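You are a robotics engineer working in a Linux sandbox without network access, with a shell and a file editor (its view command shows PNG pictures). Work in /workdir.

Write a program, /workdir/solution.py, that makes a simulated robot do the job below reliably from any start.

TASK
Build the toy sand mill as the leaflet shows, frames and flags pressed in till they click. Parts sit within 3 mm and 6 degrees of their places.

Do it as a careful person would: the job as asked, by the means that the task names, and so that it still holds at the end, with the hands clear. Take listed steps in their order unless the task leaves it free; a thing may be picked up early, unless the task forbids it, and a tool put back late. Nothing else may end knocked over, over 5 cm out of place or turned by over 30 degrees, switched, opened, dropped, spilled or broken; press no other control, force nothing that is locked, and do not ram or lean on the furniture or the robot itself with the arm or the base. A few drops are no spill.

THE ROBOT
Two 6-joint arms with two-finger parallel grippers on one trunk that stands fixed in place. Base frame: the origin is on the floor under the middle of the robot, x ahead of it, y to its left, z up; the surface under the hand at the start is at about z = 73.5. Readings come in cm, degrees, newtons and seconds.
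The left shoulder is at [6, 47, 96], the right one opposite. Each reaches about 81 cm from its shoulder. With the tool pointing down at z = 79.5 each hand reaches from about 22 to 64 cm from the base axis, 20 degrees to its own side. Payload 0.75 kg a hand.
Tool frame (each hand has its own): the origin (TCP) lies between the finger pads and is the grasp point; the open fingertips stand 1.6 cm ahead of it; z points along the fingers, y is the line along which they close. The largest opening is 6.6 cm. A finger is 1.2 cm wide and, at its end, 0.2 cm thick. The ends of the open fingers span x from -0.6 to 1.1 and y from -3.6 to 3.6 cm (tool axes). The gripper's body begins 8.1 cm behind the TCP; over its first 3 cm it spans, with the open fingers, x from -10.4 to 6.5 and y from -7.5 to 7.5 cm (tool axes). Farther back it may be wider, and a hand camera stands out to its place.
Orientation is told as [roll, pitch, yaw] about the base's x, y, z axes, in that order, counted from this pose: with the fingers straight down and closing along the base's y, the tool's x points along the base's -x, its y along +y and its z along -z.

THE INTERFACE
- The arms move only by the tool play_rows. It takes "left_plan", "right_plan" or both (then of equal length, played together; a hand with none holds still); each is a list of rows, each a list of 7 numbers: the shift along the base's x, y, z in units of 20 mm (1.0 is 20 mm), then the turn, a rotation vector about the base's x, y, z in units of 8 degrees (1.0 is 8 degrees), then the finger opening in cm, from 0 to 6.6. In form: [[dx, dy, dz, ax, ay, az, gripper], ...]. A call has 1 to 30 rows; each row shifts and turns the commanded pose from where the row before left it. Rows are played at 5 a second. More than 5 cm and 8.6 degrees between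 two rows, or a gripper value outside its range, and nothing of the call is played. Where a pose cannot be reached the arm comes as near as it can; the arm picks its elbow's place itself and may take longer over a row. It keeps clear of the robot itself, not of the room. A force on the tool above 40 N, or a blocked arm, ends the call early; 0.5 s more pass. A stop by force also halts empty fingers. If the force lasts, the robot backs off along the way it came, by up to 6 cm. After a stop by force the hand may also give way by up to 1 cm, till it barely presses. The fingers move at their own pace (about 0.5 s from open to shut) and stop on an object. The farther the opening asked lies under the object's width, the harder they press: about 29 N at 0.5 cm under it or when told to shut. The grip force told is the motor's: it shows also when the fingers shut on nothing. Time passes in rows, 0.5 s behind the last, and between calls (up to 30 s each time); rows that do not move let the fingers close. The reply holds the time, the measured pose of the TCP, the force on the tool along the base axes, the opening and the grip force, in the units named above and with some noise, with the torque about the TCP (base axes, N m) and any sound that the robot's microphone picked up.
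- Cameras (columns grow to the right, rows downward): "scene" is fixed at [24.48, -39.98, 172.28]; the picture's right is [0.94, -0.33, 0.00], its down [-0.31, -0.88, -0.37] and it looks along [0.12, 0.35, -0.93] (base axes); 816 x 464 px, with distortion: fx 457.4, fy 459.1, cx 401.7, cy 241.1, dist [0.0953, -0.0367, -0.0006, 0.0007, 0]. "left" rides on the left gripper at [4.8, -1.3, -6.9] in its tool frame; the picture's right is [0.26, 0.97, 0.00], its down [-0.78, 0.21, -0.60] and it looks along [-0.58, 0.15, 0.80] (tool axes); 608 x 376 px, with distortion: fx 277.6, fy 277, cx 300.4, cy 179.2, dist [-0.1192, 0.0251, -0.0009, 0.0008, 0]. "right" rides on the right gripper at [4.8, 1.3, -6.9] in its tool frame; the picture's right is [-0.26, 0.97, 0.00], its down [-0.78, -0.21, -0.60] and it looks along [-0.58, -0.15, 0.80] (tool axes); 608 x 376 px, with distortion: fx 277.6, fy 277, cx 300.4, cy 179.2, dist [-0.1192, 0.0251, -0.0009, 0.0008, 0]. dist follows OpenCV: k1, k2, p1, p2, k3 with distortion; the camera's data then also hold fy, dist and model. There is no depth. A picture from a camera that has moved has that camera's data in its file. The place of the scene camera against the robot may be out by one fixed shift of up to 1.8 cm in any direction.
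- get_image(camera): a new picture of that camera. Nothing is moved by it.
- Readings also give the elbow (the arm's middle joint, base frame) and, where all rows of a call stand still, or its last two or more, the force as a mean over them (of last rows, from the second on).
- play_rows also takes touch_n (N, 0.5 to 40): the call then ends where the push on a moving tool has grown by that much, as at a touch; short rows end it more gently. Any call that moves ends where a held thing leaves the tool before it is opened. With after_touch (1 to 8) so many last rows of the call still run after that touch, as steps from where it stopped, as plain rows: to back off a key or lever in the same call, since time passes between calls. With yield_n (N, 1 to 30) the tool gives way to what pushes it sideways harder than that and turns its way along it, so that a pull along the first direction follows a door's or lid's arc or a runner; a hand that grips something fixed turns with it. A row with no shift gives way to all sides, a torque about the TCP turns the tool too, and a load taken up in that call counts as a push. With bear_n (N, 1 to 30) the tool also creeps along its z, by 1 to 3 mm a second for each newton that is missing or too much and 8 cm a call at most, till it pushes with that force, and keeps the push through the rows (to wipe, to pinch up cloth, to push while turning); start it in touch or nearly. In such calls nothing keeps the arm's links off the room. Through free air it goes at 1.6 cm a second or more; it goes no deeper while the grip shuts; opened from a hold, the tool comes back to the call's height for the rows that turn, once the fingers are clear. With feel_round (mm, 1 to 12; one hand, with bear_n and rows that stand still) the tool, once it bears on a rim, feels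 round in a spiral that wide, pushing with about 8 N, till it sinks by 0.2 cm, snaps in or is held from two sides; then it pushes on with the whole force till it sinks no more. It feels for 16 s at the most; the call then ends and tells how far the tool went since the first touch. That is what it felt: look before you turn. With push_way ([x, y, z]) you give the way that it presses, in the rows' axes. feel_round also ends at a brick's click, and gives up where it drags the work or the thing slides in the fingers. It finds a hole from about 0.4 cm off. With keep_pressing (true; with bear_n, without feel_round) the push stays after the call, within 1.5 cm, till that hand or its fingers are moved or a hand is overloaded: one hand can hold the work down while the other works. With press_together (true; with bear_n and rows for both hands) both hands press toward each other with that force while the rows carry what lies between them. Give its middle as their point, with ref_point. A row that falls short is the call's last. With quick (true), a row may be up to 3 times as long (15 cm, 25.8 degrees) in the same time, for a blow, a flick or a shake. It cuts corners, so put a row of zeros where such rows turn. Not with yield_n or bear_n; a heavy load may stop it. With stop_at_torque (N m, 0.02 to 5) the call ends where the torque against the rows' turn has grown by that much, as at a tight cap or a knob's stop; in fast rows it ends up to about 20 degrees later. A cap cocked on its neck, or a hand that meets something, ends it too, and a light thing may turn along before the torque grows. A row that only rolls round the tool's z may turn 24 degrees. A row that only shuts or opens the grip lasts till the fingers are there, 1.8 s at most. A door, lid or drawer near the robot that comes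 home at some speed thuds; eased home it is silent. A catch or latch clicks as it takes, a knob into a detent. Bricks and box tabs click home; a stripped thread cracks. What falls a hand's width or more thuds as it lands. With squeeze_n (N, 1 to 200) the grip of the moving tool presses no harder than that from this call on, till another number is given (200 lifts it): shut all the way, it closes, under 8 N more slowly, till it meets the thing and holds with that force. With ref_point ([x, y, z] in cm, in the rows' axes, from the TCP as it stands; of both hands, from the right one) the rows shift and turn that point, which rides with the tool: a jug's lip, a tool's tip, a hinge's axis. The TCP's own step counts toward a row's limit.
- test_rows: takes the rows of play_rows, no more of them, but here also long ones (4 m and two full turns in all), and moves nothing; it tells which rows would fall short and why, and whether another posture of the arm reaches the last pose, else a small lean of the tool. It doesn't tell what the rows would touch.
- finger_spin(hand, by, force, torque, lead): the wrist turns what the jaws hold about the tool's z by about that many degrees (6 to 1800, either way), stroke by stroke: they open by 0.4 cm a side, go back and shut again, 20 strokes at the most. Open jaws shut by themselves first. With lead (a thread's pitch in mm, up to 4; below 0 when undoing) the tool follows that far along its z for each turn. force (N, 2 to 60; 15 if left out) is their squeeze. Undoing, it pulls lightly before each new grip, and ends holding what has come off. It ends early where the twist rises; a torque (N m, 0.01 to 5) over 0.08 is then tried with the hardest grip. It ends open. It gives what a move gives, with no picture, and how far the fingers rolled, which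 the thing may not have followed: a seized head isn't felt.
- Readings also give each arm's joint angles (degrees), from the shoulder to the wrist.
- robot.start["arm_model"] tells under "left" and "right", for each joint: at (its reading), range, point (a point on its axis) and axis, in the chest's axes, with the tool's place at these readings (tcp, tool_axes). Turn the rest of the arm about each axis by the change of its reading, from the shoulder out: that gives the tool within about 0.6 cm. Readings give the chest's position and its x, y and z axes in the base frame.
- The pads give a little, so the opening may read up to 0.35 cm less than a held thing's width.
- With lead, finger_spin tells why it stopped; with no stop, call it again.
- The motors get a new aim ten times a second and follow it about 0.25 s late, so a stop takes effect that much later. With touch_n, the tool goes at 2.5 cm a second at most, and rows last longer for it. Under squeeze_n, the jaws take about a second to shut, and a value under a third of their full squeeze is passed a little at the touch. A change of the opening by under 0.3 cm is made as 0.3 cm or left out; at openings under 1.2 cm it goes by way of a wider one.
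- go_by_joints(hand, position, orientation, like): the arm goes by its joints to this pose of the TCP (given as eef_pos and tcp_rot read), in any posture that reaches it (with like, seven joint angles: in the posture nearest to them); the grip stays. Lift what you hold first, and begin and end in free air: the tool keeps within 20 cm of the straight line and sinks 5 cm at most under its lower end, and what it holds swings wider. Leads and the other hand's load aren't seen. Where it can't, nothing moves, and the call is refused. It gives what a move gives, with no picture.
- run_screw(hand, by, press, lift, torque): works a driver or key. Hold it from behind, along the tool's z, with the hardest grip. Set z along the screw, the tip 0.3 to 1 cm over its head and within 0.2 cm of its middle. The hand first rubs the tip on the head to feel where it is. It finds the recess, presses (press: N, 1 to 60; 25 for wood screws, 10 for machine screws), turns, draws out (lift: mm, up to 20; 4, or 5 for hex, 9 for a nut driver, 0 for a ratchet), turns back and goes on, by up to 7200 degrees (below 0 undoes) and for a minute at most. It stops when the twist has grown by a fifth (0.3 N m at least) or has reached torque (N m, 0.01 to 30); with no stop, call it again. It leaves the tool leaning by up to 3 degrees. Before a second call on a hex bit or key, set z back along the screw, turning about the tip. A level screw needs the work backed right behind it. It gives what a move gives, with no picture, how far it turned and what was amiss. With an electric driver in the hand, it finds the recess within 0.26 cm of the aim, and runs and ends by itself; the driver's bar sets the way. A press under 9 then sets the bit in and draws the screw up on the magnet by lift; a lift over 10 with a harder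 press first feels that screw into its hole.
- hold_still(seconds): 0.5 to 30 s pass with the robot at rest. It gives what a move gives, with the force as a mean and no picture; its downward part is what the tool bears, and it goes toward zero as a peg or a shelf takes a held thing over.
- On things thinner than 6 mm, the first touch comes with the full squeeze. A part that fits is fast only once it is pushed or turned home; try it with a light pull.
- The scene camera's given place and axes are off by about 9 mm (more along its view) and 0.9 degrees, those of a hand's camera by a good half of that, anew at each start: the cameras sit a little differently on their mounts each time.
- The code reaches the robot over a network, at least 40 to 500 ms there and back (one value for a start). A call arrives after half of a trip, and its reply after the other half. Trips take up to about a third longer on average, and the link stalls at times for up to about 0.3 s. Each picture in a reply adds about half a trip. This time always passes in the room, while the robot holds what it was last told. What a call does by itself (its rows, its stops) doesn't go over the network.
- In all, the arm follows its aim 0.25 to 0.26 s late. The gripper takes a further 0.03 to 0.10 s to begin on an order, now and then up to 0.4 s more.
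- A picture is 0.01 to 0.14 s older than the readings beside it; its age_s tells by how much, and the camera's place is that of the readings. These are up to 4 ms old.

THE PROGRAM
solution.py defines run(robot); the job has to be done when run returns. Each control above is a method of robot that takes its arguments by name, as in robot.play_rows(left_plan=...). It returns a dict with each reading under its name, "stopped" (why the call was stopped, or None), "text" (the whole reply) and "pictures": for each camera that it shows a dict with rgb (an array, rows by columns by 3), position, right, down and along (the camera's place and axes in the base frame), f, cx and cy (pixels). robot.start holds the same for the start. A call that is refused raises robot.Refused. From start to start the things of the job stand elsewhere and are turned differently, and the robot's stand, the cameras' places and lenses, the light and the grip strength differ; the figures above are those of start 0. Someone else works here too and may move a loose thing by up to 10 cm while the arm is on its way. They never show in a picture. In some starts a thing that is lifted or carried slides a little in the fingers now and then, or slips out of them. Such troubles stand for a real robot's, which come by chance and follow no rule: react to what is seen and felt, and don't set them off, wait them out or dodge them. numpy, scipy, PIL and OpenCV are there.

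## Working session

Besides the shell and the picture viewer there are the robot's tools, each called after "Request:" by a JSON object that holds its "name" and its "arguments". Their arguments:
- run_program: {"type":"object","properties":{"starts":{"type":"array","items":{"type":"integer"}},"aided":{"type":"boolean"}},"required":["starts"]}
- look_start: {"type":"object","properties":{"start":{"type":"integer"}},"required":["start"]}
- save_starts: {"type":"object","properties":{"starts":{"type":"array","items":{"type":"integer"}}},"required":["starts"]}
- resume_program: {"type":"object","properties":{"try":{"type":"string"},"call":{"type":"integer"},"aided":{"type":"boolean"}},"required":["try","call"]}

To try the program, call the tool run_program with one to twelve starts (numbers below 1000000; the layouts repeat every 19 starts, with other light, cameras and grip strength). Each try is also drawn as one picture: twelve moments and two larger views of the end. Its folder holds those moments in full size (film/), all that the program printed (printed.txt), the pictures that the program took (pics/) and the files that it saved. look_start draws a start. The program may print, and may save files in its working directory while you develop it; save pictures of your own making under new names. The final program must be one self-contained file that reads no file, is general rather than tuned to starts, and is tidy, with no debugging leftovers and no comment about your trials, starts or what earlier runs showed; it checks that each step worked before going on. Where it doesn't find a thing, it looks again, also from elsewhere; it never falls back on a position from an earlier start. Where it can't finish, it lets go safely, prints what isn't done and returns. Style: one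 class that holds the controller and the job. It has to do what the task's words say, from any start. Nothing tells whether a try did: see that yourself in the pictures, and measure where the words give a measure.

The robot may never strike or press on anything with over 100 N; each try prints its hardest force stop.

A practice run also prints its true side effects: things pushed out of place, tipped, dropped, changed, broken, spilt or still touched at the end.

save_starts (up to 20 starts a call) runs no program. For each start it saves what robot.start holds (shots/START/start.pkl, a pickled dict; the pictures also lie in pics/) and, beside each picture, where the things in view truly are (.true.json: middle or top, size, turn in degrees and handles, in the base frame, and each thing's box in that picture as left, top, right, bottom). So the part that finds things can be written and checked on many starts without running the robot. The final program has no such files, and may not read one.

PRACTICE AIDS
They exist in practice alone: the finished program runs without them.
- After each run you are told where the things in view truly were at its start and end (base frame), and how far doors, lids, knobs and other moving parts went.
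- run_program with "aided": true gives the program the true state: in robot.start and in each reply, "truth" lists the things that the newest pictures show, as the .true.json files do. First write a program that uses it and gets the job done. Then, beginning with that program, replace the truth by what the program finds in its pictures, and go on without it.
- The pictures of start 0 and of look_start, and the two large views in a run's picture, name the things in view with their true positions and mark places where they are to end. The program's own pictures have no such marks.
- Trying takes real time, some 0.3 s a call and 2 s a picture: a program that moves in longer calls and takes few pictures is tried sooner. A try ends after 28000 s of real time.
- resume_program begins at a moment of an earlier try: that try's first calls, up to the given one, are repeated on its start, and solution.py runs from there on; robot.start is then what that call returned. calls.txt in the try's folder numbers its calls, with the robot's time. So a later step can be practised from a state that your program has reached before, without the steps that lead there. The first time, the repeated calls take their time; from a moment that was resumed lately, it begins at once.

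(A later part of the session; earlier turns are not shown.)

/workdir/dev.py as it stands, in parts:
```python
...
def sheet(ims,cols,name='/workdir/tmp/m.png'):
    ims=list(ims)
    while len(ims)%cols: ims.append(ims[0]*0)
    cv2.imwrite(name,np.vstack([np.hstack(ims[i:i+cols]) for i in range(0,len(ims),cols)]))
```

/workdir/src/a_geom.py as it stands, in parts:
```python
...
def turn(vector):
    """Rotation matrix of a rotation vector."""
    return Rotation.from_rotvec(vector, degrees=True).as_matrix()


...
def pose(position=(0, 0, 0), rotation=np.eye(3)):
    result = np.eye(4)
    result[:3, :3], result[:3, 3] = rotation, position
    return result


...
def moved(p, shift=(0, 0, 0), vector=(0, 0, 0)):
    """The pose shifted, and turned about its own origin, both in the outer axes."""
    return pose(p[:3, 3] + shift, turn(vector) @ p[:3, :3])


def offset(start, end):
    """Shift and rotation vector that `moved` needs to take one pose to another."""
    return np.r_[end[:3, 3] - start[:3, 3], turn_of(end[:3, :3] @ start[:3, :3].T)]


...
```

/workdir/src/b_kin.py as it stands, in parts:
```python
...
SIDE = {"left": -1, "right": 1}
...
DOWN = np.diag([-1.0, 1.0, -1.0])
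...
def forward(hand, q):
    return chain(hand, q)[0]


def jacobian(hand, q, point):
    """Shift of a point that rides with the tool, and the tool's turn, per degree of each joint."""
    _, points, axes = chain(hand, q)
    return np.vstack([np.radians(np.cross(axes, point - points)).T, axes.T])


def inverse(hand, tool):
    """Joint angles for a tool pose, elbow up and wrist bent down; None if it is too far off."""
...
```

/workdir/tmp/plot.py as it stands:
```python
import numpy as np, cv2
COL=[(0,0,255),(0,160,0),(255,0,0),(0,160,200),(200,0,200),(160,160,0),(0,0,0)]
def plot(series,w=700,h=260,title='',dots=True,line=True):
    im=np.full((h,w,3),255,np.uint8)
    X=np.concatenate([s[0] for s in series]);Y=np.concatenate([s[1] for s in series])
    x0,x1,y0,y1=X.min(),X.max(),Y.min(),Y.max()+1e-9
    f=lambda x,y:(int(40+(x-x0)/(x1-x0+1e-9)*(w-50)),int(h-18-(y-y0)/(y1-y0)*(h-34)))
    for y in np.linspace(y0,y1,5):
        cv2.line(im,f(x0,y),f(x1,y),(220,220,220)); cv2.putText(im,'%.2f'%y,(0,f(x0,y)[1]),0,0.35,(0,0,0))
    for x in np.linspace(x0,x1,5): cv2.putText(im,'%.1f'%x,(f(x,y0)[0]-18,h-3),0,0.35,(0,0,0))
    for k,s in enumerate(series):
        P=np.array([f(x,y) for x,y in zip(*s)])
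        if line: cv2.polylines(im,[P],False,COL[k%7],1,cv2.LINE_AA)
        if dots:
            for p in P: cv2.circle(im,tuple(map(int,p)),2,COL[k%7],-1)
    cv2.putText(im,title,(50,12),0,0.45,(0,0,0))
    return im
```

```bash
cd /workdir; grep -v '^right\|^chest\|elbow' runs/007_start14/out.txt; cat > tmp/a.py <<'E'
from pfit import *
D=pickle.load(open('runs/007_start14/log.pkl','rb')); A=turn(Z*59)
for i,(tag,cmd,o) in enumerate(D):
    c='left'; T=pose(o[c+'_eef_pos'],Rotation.from_euler('xyz',o[c+'_tcp_rot'],degrees=True).as_matrix()@DOWN)
    if tag in('zero','tiny','hold','other','zero4') and i%2 and i<40: continue
    if 66<i<76: continue
    print(tag,*(A@(T[:3,3]-cmd[0])*10).round(1),'F',*(A@o[c+'_wrist_force']).round().astype(int),*(('q',*(inverse(c,T)-inverse(c,pose(*cmd)))[[1,2,4]].round(1)) if 70<i<104 else ()))
E
python3 tmp/a.py
```

```text
time: 95.5
left_eef_pos: [34.93, -1.92, 75.67]
left_tcp_rot: [0.0, -19.8, -55.5]
left_wrist_force: [-3.3, 7.7, 18.1]
left_mean force: [-3.28, 5.03, 11.58]
left_moment: [0.42, 0.29, 0.03]
left_width: 0.0
left_grasp_force: 26.4
left_joint angles: [59.9, 46.7, 0.0, 79.5, -2.6, 34.1, 6.3]
left joints allow a turn about the tool's z of: [180.0, -170.0]
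time: 105.3
left_eef_pos: [34.77, -1.5, 76.12]
left_tcp_rot: [0.1, -18.6, -55.4]
left_wrist_force: [-1.6, 2.3, 1.1]
left_moment: [-0.1, -0.08, -0.01]
left_width: 0.0
left_grasp_force: 24.9
left_joint angles: [59.8, 46.0, 0.0, 79.7, -2.6, 35.9, 6.2]
left joints allow a turn about the tool's z of: [180.0, -170.0]
stopped in row 7 (left hand): the force on the tool changed by as much as was asked; the commanded pose now lies on the row's line, as far along as the tool got
go -4.6 -0.6 -1.2 F -9 0 1
zero -3.7 -0.3 -0.9 F -9 -1 3
zero -3.2 -0.6 -1.0 F -7 -1 2
zero -3.0 -0.5 -1.0 F -7 0 3
zero -2.9 -0.5 -1.1 F -6 0 1
zero -2.7 -0.5 -1.2 F -6 0 1
zero -2.7 -0.4 -1.3 F -5 -1 3
zero4 -2.6 -0.1 -1.5 F -4 0 1
zero4 -2.5 -0.0 -1.7 F -2 0 3
zero4 -2.4 0.1 -1.9 F -3 0 2
tiny -2.4 0.1 -2.0 F -3 0 1
tiny -2.4 -0.1 -2.0 F -3 1 1
tiny -2.4 -0.1 -2.1 F -3 1 2
tiny -2.4 -0.1 -2.2 F -1 0 1
tiny -2.3 0.0 -2.3 F -2 0 1
tiny -2.3 0.0 -2.4 F -2 0 1
hold -2.1 0.1 -2.4 F -2 0 2
hold -2.1 0.1 -2.5 F -1 0 1
other -2.1 0.1 -2.6 F -1 0 1
other -2.2 0.3 -2.7 F -2 0 1
other -2.2 0.3 -2.8 F -1 1 1
down -1.6 0.1 -0.7 F 2 0 2
down -1.5 0.2 1.2 F -2 -1 2
down -1.3 0.2 2.3 F 0 0 3
down -0.9 -0.2 3.1 F 1 0 4
down -0.8 -0.1 2.5 F 1 1 3
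down -1.0 -0.1 2.1 F 2 0 4
down -1.1 -0.3 1.4 F -1 0 3
down -1.0 0.0 2.5 F 0 0 3
down -0.8 -0.2 2.8 F -1 0 2
down -1.1 -0.4 3.1 F -1 1 3
down -1.1 -0.4 3.8 F 0 0 3
down -1.3 -0.0 2.6 F -3 1 3
downh -1.1 -0.1 3.7 F 1 1 3
downh -1.2 -0.2 3.7 F 2 2 4
downh -1.9 -0.4 1.6 F -2 1 2
downh -1.6 -0.4 3.1 F 1 -1 4
downh -1.6 -0.3 2.9 F 0 0 2
downh -1.3 -0.4 3.0 F 0 0 3
downh -1.4 -0.2 2.6 F -1 0 3
downh -0.8 -0.5 3.4 F 1 0 3
downh -0.7 -0.3 1.6 F 0 0 2
downh -1.2 -0.4 1.7 F 0 0 2
downh -1.1 -0.4 2.5 F 0 1 4
downh -1.2 -0.6 2.7 F 0 0 3
press -1.1 -0.4 3.4 F 1 0 3
press -1.4 -0.4 3.2 F 1 0 3
press -3.0 -0.2 2.3 F -3 0 3 q -0.5 0.2 1.1
press -2.7 -0.2 3.8 F -6 0 8 q -0.6 0.1 1.3
press -2.1 -0.2 7.0 F -5 0 10 q -0.9 0.1 1.4
press -1.9 -0.1 9.9 F -13 -1 14 q -1.3 0.3 1.5
press -1.3 0.1 12.7 F -13 0 19 q -1.6 0.3 1.6
press -0.8 0.1 15.6 F -17 1 24 q -2.0 0.4 1.7
press -0.3 -0.2 18.7 F -20 0 25 q -2.3 0.4 1.9
press 0.4 -0.1 21.7 F -24 0 30 q -2.7 0.6 1.8
up 0.4 -0.0 16.8 F -21 0 22 q -2.1 0.4 1.5
up 0.3 -0.1 11.8 F -14 0 17 q -1.5 0.3 0.9
up 0.3 -0.1 7.0 F -7 -1 9 q -0.8 0.1 0.6
up 0.0 -0.0 2.1 F 0 0 2 q -0.3 0.0 0.2
up -1.4 -0.1 -3.0 F 4 0 -2 q 0.3 0.0 0.1
up -3.7 0.0 -7.9 F 9 0 -2 q 0.8 -0.1 0.5
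up -6.0 0.2 -13.1 F 7 0 -5 q 1.3 -0.0 0.5
up -6.4 0.2 -14.6 F 10 0 -5 q 1.5 -0.1 0.6
up -6.3 0.4 -14.1 F 11 0 -6 q 1.3 0.0 0.5
up -6.2 0.6 -14.6 F 10 0 -6 q 1.4 -0.1 0.6
bear -1.0 -0.2 -28.3 F -8 1 18 q 3.1 0.1 -3.1
zero -1.0 -0.2 -28.3 F -10 -1 17 q 3.1 0.1 -3.1
zero -1.0 -0.2 -28.3 F -10 0 17 q 3.1 0.1 -3.1
zero -1.0 -0.2 -28.3 F -10 0 17 q 3.1 0.1 -3.1
up -1.1 -0.1 -33.2 F -3 0 10 q 3.7 0.1 -3.5
up -1.3 -0.2 -38.1 F -3 -1 3 q 4.2 0.2 -4.1
up -2.1 -0.2 -42.9 F 2 0 0 q 4.7 0.1 -4.2
up -4.2 0.2 -48.0 F 8 0 -5 q 5.2 0.3 -4.2
up -7.0 0.5 -53.0 F 12 -1 -6 q 5.5 0.7 -4.3
up -8.4 0.4 -55.0 F 5 -1 -7 q 5.6 0.9 -4.1
touch -5.5 0.6 -53.8 F -3 0 1
zero -4.6 0.7 -52.7 F -8 0 1
zero -4.5 0.6 -52.7 F -8 0 2
zero -4.4 0.7 -52.6 F -7 0 1
up -7.3 1.1 -63.4 F 4 0 -4
up -8.8 1.6 -67.3 F 1 0 -5
up -9.1 1.6 -68.5 F 2 0 -6
```

```bash
cd /workdir; df -h . | tail -1; cat > e5.py <<'E'
import pickle,os
def run(robot):
    last=robot.start; D=[]; print(os.getcwd(),os.path.exists('/workdir/dev.py'),os.cpu_count())
    def rd(h): return pose(last[h+'_eef_pos'],Rotation.from_euler('xyz',last[h+'_tcp_rot'],degrees=True).as_matrix()@DOWN)
    cmd={h:pose(last[h+'_eef_pos'],DOWN) for h in SIDE}
    def go(h,q1,n=1):
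        nonlocal last
        q0=inverse(h,cmd[h]); P=[forward(h,q0+(q1-q0)*t) for t in np.linspace(0,1,n+1)]
        last=robot.play_rows(**{h+'_plan':[[*map(float,offset(a,b)/[2,2,2,8,8,8]),3.] for a,b in zip(P,P[1:])]}); cmd[h]=P[-1]
    for h,p,az,tilt in (('left',[34,-2,92],-45,20),('right',[34,-6,97],45,20)):
      for ff,gain in ((0,.9),(.45,.8),(.8,.6)):
        rng=np.random.default_rng(1)
        T=pose(p,turn(Z*az)@turn(-Y*tilt)@DOWN); eq=np.array([0,.45,-.2,0,1.,0]); fr=np.array([.25,.95,.45,.35,.5,.4])*ff
        go(h,inverse(h,moved(T,3*Z)),12); go(h,inverse(h,T),3)
        for k in range(10):
            T=moved(T,[*rng.normal(0,.2,2),-rng.choice([0,.2,.6])],rng.normal(0,.7,3)); qs=inverse(h,T)
            for i in range(4):
                q=inverse(h,rd(h)); d=np.tanh((qs-q)/.15); qc=qs-eq+fr*d; go(h,qc)
                q2=inverse(h,rd(h)); eq+=gain*(q2-qs)
                D.append((h,ff,k,i,qs,q,qc,q2,offset(T,rd(h)),last[h+'_wrist_force'],last[h+'_moment'],last['time']))
      go(h,inverse(h,pose([30,-35*SIDE[h],103],DOWN)),15)
    pickle.dump(D,open('log.pkl','wb'))
E
cat src/a_geom.py src/b_kin.py e5.py > solution.py
```

```text
/dev/vda        252G  1.8G   80G   3% /
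```

Request:
{"name": "run_program", "arguments": {"starts": [14], "aided": true}}

```text
start 14: the program ran to its end; ended at 242 s after 254 calls; force stops 0; side effects: none; picture: runs/008_start14/film.png
truly, at the start (base frame, cm): blue mill basin middle [54.8, -2.2, 74.3], turned 158.0 degrees; pink catch cup middle [44.2, 12.3, 75.3], turned -45.0 degrees; large yellow wheel middle [31.9, -26.4, 78.1], turned -79.0 degrees; green mill deck middle [37.4, 28.0, 75.0], turned -94.0 degrees; small purple wheel middle [41.2, -24.5, 77.4], turned -79.0 degrees; white mill deck middle [49.8, 40.6, 74.1], turned 167.0 degrees; red mill funnel middle [36.1, -46.2, 75.4], turned 21.0 degrees; yellow mill sieve middle [50.3, -41.3, 75.3], turned -180.0 degrees; tall red frame middle [53.0, 32.2, 79.6], turned -90.0 degrees; tall red frame middle [53.0, 20.6, 79.6], turned -90.0 degrees; short orange frame middle [53.0, 26.4, 78.5], turned -90.0 degrees; short orange frame middle [53.0, 14.8, 78.5], turned -90.0 degrees; green flag middle [64.7, -22.0, 73.9], turned -88.0 degrees; green flag middle [41.5, -33.3, 74.8], turned -86.0 degrees; frame board middle [44.0, 23.5, 74.5], turned -90.0 degrees; wheel board middle [42.1, -29.2, 76.0], turned -79.0 degrees
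truly, at the end (base frame, cm): blue mill basin middle [54.8, -2.2, 74.3], turned 158.0 degrees; pink catch cup middle [44.2, 12.3, 75.3], turned -45.0 degrees; large yellow wheel middle [31.9, -26.4, 78.1], turned -79.0 degrees; green mill deck middle [37.4, 28.0, 75.0], turned -94.0 degrees; small purple wheel middle [41.2, -24.5, 77.4], turned -79.0 degrees; white mill deck middle [49.8, 40.6, 74.1], turned 167.0 degrees; red mill funnel middle [36.1, -46.2, 75.4], turned 21.0 degrees; yellow mill sieve middle [50.3, -41.3, 75.3], turned -180.0 degrees; tall red frame middle [53.0, 32.2, 79.6], turned -90.0 degrees; tall red frame middle [53.0, 20.6, 79.6], turned -90.0 degrees; short orange frame middle [53.0, 26.4, 78.5], turned -90.0 degrees; short orange frame middle [53.0, 14.8, 78.5], turned -90.0 degrees; green flag middle [64.7, -22.0, 73.9], turned -88.0 degrees; green flag middle [41.5, -33.3, 74.8], turned -86.0 degrees; wheel board middle [42.1, -29.2, 76.0], turned -79.0 degrees; frame board middle [44.0, 23.5, 74.5], turned -90.0 degrees
/workdir/runs/008_start14 True 2
```

```bash
cd /workdir; cat > tmp/a.py <<'E'
from pfit import *
from plot import plot
D=pickle.load(open('runs/008_start14/log.pkl','rb'))
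for h in SIDE:
  for ff in (0,.45,.8):
    E=np.array([d[8] for d in D if d[0]==h and d[1]==ff]).reshape(10,4,6)[1:]
    print(h,ff,'lat',np.sqrt((E[...,:2]**2).sum(2).mean(0))*10,'z',np.sqrt((E[...,2]**2).mean(0))*10,'rot',np.sqrt((E[...,3:]**2).sum(2).mean(0)))
ims=[]
for j in range(6):
    ims.append(plot([(np.array([d[6][j]-d[5][j] for d in D if d[0]==h and d[2]]),np.array([d[7][j]-d[5][j] for d in D if d[0]==h and d[2]])) for h in SIDE],460,330,f'joint {j}: move vs cmd-q',line=False))
sheet(ims,3)
E
python3 tmp/a.py
```

```text
left 0 lat [2.86 2.23 2.23 2.33] z [3.58 1.81 3.37 4.31] rot [0.68 0.54 0.66 0.81]
left 0.45 lat [2.39 2.07 2.58 1.98] z [2.88 3.1  2.74 1.58] rot [0.6  0.6  0.65 0.5 ]
left 0.8 lat [2.03 2.58 2.42 2.06] z [1.57 1.67 1.35 0.82] rot [0.66 0.74 0.76 0.53]
right 0 lat [1.86 0.93 0.93 1.28] z [3.19 2.65 0.87 1.  ] rot [0.52 0.43 0.34 0.3 ]
right 0.45 lat [1.48 1.2  0.97 1.04] z [2.1  1.27 1.14 0.89] rot [0.44 0.41 0.28 0.32]
right 0.8 lat [1.4  1.2  1.27 0.92] z [1.49 0.61 0.52 0.63] rot [0.45 0.3  0.28 0.32]
```

View /workdir/tmp/m.png

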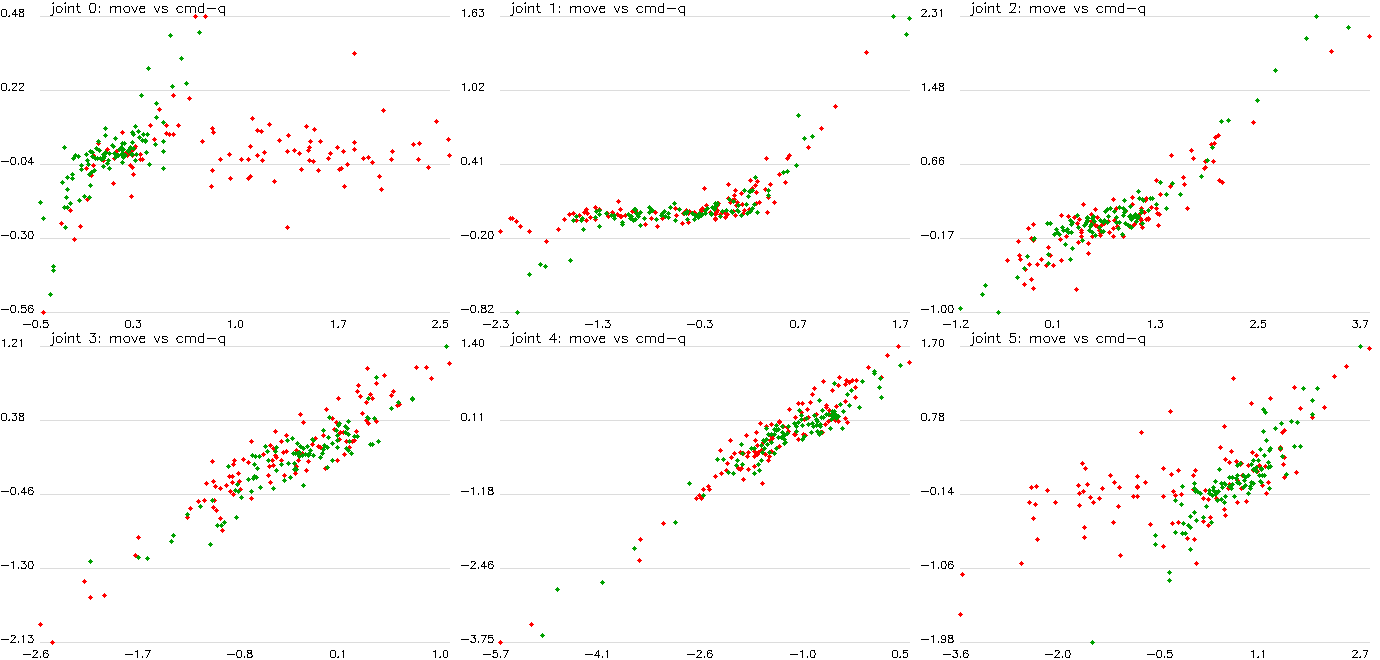

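```bash
cd /workdir; cat > tmp/a.py <<'E'
from pfit import *
from plot import plot
R=[]
for r in ('006_start1','006_start2'):
    D=pickle.load(open(f'runs/{r}/log.pkl','rb')); T=[];E=[];U=[]
    for d in D:
        J=jacobian('left',d[2],np.array(d[3])); J[:3]=np.degrees(J[:3])/100
        T.append(J.T@np.r_[d[5],d[6]]); E.append(d[2]-d[1])
        P=forward('left',d[1]); e=Rotation.from_matrix(P[:3,:3]@DOWN).as_euler('xyz',degrees=True); qq=Rotation.from_matrix(P[:3,:3]).as_quat()
        U.append([inverse('left',pose(P[:3,3],M))-d[1] for M in (Rotation.from_euler('xyz',e.round(),degrees=True).as_matrix()@DOWN,Rotation.from_quat(qq.round(2)).as_matrix())]+[inverse('left',pose(P[:3,3].round(1),P[:3,:3]))-d[1]])
    T,E,U=map(np.array,(T,E,U)); R.append((T,E))
    for k in range(3): print(k,[round(np.corrcoef(np.diff(T[:,j]),np.diff(U[:,k,j]))[0,1],2) for j in range(6)])
    print(np.corrcoef(np.diff(T,axis=0).T))
print([round(np.corrcoef(np.diff(R[0][0][:,j]),np.diff(R[1][0][:,j]))[0,1],2) for j in range(6)])
D=pickle.load(open('runs/007_start14/log.pkl','rb')); T4=[]
for tag,cmd,o in D[:66]:
    J=jacobian('left',np.delete(o['left_joint angles'],2),np.array(o['left_eef_pos'])); J[:3]=np.degrees(J[:3])/100; T4.append(J.T@np.r_[o['left_wrist_force'],o['left_moment']])
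T4=np.array(T4); x=np.arange(len(T))
sheet([plot([(x,R[0][0][:,4]),(x,R[1][0][:,4]),(x[:66],T4[:,4])],1400,250),plot([(x,R[0][0][:,5]),(x,R[1][0][:,5]),(x[:66],T4[:,5])],1400,250)],1)
E
python3 tmp/a.py 2>&1 | sed 's/np.float64//g'
```

```text
0 [(-0.12), (0.03), (-0.05), (0.24), (0.05), (-0.13)]
1 [(-0.07), (-0.06), (0.07), (-0.07), (-0.09), (0.13)]
2 [(-0.21), (-0.05), (-0.07), (0.1), (0.13), (0.13)]
[[ 1.   -0.07 -0.07  0.73 -0.09 -0.22]
 [-0.07  1.    0.89 -0.04  0.8   0.12]
 [-0.07  0.89  1.   -0.05  0.98  0.06]
 [ 0.73 -0.04 -0.05  1.   -0.08  0.45]
 [-0.09  0.8   0.98 -0.08  1.    0.03]
 [-0.22  0.12  0.06  0.45  0.03  1.  ]]
0 [(-0.13), (-0.02), (0.03), (0.13), (-0.05), (-0.03)]
1 [(-0.01), (-0.0), (-0.03), (0.02), (0.05), (-0.03)]
2 [(-0.09), (-0.11), (0.04), (0.04), (0.02), (0.1)]
[[ 1.   -0.05 -0.1   0.71 -0.09 -0.29]
 [-0.05  1.    0.89 -0.08  0.79  0.05]
 [-0.1   0.89  1.   -0.12  0.98  0.08]
 [ 0.71 -0.08 -0.12  1.   -0.11  0.4 ]
 [-0.09  0.79  0.98 -0.11  1.    0.1 ]
 [-0.29  0.05  0.08  0.4   0.1   1.  ]]
[(0.23), (-0.07), (-0.14), (0.14), (-0.11), (0.12)]
```

View /workdir/tmp/m.png

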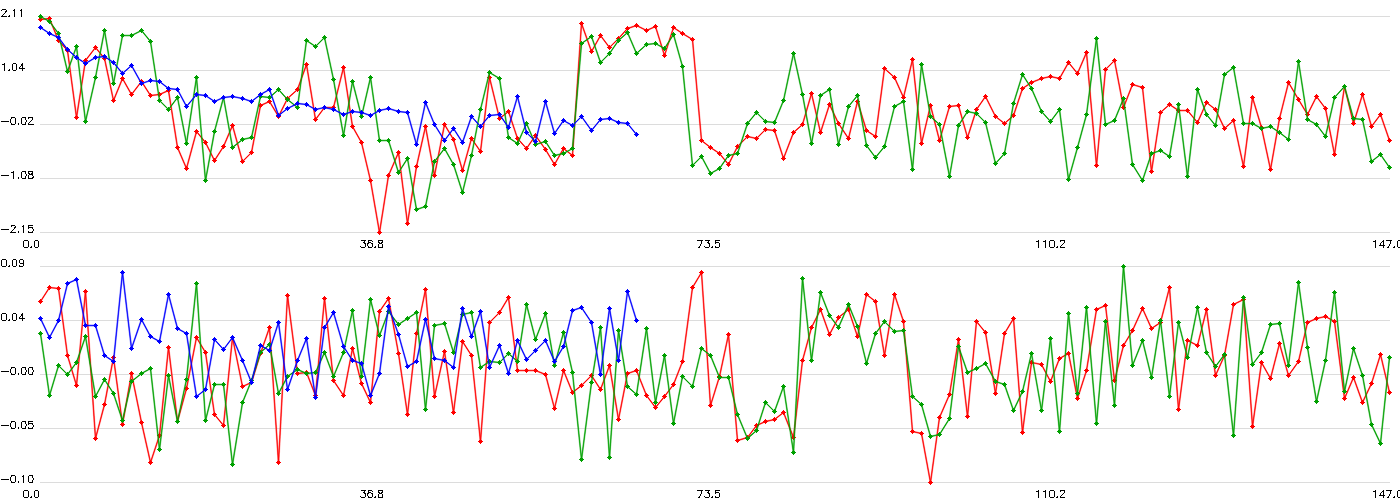

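```bash
cd /workdir && ls && ls src tmp runs && cat src/a_geom.py src/b_kin.py src/c_mesh.py
```

```text
base.py
dev.py
e1.py
e2.py
e3.py
e4.py
e5.py
kin.py
pics
runs
shapes.py
shots
solution.py
src
start0
tmp
runs:
002_start1
003_start0
004_start14
004_start6
005_start14
006_start1
006_start2
007_start14
008_start14

src:
a_geom.py
b_kin.py
c_mesh.py
e_vision.py

tmp:
P.pkl
a.py
cr2.py
crop.py
f.py
fing.pkl
init.pkl
init.py
m.png
m1.png
mont.py
ov.py
ov0.png
ov1.png
pf2.py
pfit.py
plot.py
poses.pkl
"""Builds the toy sand mill with two arms, guided by the hand cameras.

Every part has a small mesh.  The meshes are fitted to the edges in the pictures, which tells
where a part lies against the fingers and where a held part hangs against the mill.
Lengths are in cm, angles in degrees, poses are 4 x 4 matrices.
"""
from types import SimpleNamespace

import cv2
import numpy as np
from scipy.spatial.transform import Rotation

# ------------------------------------------------------------------------------------- poses

X, Y, Z = np.eye(3)
norm = np.linalg.norm


def unit(v):
    return v / np.maximum(norm(v, axis=-1, keepdims=True), 1e-12)


def turn(vector):
    """Rotation matrix of a rotation vector."""
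    return Rotation.from_rotvec(vector, degrees=True).as_matrix()


def turn_of(matrix):
    """Rotation vector of a rotation matrix or of a pose."""
    return Rotation.from_matrix(matrix[:3, :3]).as_rotvec(degrees=True)


def pose(position=(0, 0, 0), rotation=np.eye(3)):
    result = np.eye(4)
    result[:3, :3], result[:3, 3] = rotation, position
    return result


def inv(p):
    return pose(-p[:3, :3].T @ p[:3, 3], p[:3, :3].T)


def apply(p, points):
    return np.asarray(points, float) @ p[:3, :3].T + p[:3, 3]


def moved(p, shift=(0, 0, 0), vector=(0, 0, 0)):
    """The pose shifted, and turned about its own origin, both in the outer axes."""
    return pose(p[:3, 3] + shift, turn(vector) @ p[:3, :3])


def offset(start, end):
    """Shift and rotation vector that `moved` needs to take one pose to another."""
    return np.r_[end[:3, 3] - start[:3, 3], turn_of(end[:3, :3] @ start[:3, :3].T)]


def angle(a, b):
    return np.degrees(np.arccos(np.clip(unit(a) @ unit(b), -1, 1)))


def swing(a, b):
    """Rotation vector of the least turn that takes direction a to direction b."""
    return unit(np.cross(a, b)) * angle(a, b)


def heading(v):
    return np.degrees(np.arctan2(v[1], v[0]))


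def wrap(degrees):
    return (degrees + 180) % 360 - 180


# -------------------------------------------------------------------------------------- arms

SIDE = {"left": -1, "right": 1}
OTHER = {"left": "right", "right": "left"}
SHOULDER = {hand: np.array([6.0, -47.0 * side, 96.0]) for hand, side in SIDE.items()}
UPPER_ARM, FOREARM, HAND = np.array([5.955, 0.0, 30.0]), 30.0, 19.975
JOINT_LOW = np.array([-170.0, -60.0, 17.0, -170.0, -100.0, -170.0])
JOINT_HIGH = np.array([170.0, 68.0, 170.0, 170.0, 122.0, 170.0])
DOWN = np.diag([-1.0, 1.0, -1.0])


def chain(hand, q):
    """Tool pose at these joint angles, with a point on each joint's axis and the axes."""
    point, rotation = SHOULDER[hand], np.eye(3)
    points, axes = [], []
    roll = SIDE[hand] * Z
    links = (0 * Z, UPPER_ARM, FOREARM * Z, 0 * Z, 0 * Z, HAND * Z)
    for value, axis, link in zip(q, (roll, Y, Y, roll, Y, roll), links):
        points.append(point)
        axes.append(rotation @ axis)
        rotation = rotation @ turn(axis * value)
        point = point + rotation @ link
    return pose(point, rotation), np.array(points), np.array(axes)


def forward(hand, q):
    return chain(hand, q)[0]


def jacobian(hand, q, point):
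    """Shift of a point that rides with the tool, and the tool's turn, per degree of each joint."""
    _, points, axes = chain(hand, q)
    return np.vstack([np.radians(np.cross(axes, point - points)).T, axes.T])


def inverse(hand, tool):
    """Joint angles for a tool pose, elbow up and wrist bent down; None if it is too far off."""
    wrist = tool[:3, 3] - HAND * tool[:3, 2] - SHOULDER[hand]
    span, upper = norm(wrist), norm(UPPER_ARM)
    if not 10 < span < upper + FOREARM:
        return None
    crank = angle(UPPER_ARM, Z)
    lift = np.degrees(np.arccos((upper ** 2 + span ** 2 - FOREARM ** 2) / (2 * upper * span)))
    bend = np.degrees(np.arccos((span ** 2 - upper ** 2 - FOREARM ** 2) / (2 * upper * FOREARM)))
    waist, shoulder, elbow = heading(wrist), angle(wrist, Z) - lift - crank, bend + crank
    rest = (turn(Z * waist) @ turn(Y * (shoulder + elbow))).T @ tool[:3, :3]
    side = SIDE[hand]
    return np.array([side * waist, shoulder, elbow, side * heading(rest[:, 2]), angle(rest[:, 2], Z),
                     side * heading([-rest[2, 0], rest[2, 1]])])


# ------------------------------------------------------------------------------------ meshes
# A face is a list of loops: its outline, counter-clockwise from outside, and then its holes.


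def circle(radius, z, x=0.0, count=28):
    a = np.arange(count) * 2 * np.pi / count
    radius *= 1 + (np.pi / count) ** 2 / 4
    return np.c_[x + radius * np.cos(a), radius * np.sin(a), np.full(count, z)]


def rectangle(half_x, half_y, z, x=0.0, y=0.0):
    return np.array([[x + i * half_x, y + j * half_y, z] for i, j in ((1, 1), (-1, 1), (-1, -1), (1, -1))])


def rounded(half_x, half_y, radius, z):
    corners = rectangle(half_x - radius, half_y - radius, z)
    return np.array([corner + radius * np.array([np.cos(a), np.sin(a), 0])
                     for k, corner in enumerate(corners) for a in np.linspace(k, k + 1, 7) * np.pi / 2])


def loft(rings, bottom=True, top=True):
    """Skin over a stack of rings.  Rings that go downward make the wall of a hole."""
    faces = [[np.array([a[i - 1], a[i], b[i], b[i - 1]])] for a, b in zip(rings, rings[1:]) for i in range(len(a))]
    return faces + [[rings[0][::-1]]] * bottom + [[rings[-1]]] * top


def lathe(profile, count=28):
    return loft([circle(radius, z, count=count) for radius, z in profile])


def block(low, high, through=(), blind=()):
    """A block between two rings, with holes that are given as rings from the top down."""
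    faces = loft([low, high], False, False)
    faces.append([high] + [hole[0][::-1] for hole in (*through, *blind)])
    faces.append([low[::-1]] + [hole[-1] for hole in through])
    for hole in through:
        faces += loft(hole, False, False)
    for hole in blind:
        faces += loft(hole, False, True)
    return faces


def plate(outline, half):
    return loft([np.c_[outline, np.full(len(outline), z)] for z in (-half, half)])


def placed(faces, rotation):
    return [[loop @ rotation.T for loop in face] for face in faces]


def mesh(faces):
    """Signed triangles to test what is hidden, and edges with their two faces to find in pictures."""
    normals, anchors, triangles, owners, edges = [], [], [], [], {}
    for index, face in enumerate(faces):
        normals.append(unit(np.cross(face[0], np.roll(face[0], -1, 0)).sum(0)))
        anchors.append(face[0][0])
        for loop in face:
            triangles += [(loop[0], a, b) for a, b in zip(loop[1:], loop[2:])]
            owners += [index] * (len(loop) - 2)
            keys = [tuple(point) for point in np.round(loop, 6)]
            for i in range(len(loop)):
                edges.setdefault(frozenset((keys[i - 1], keys[i])), [loop[i - 1], loop[i], index, index])[3] = index
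    normals, triangles = np.array(normals), np.array(triangles)
    start, end, first, second = (np.array(column) for column in zip(*edges.values()))
    low, high = triangles.min((0, 1)), triangles.max((0, 1))
    return SimpleNamespace(
        normals=normals, anchors=np.array(anchors), triangles=triangles, owners=np.array(owners),
        start=start, end=end, first=first, second=second, low=low, high=high, middle=(low + high) / 2,
        sharp=(normals[first] * normals[second]).sum(1) < 0.8,
        convex=(np.cross(normals[first], normals[second]) * (end - start)).sum(1) > 0)
```

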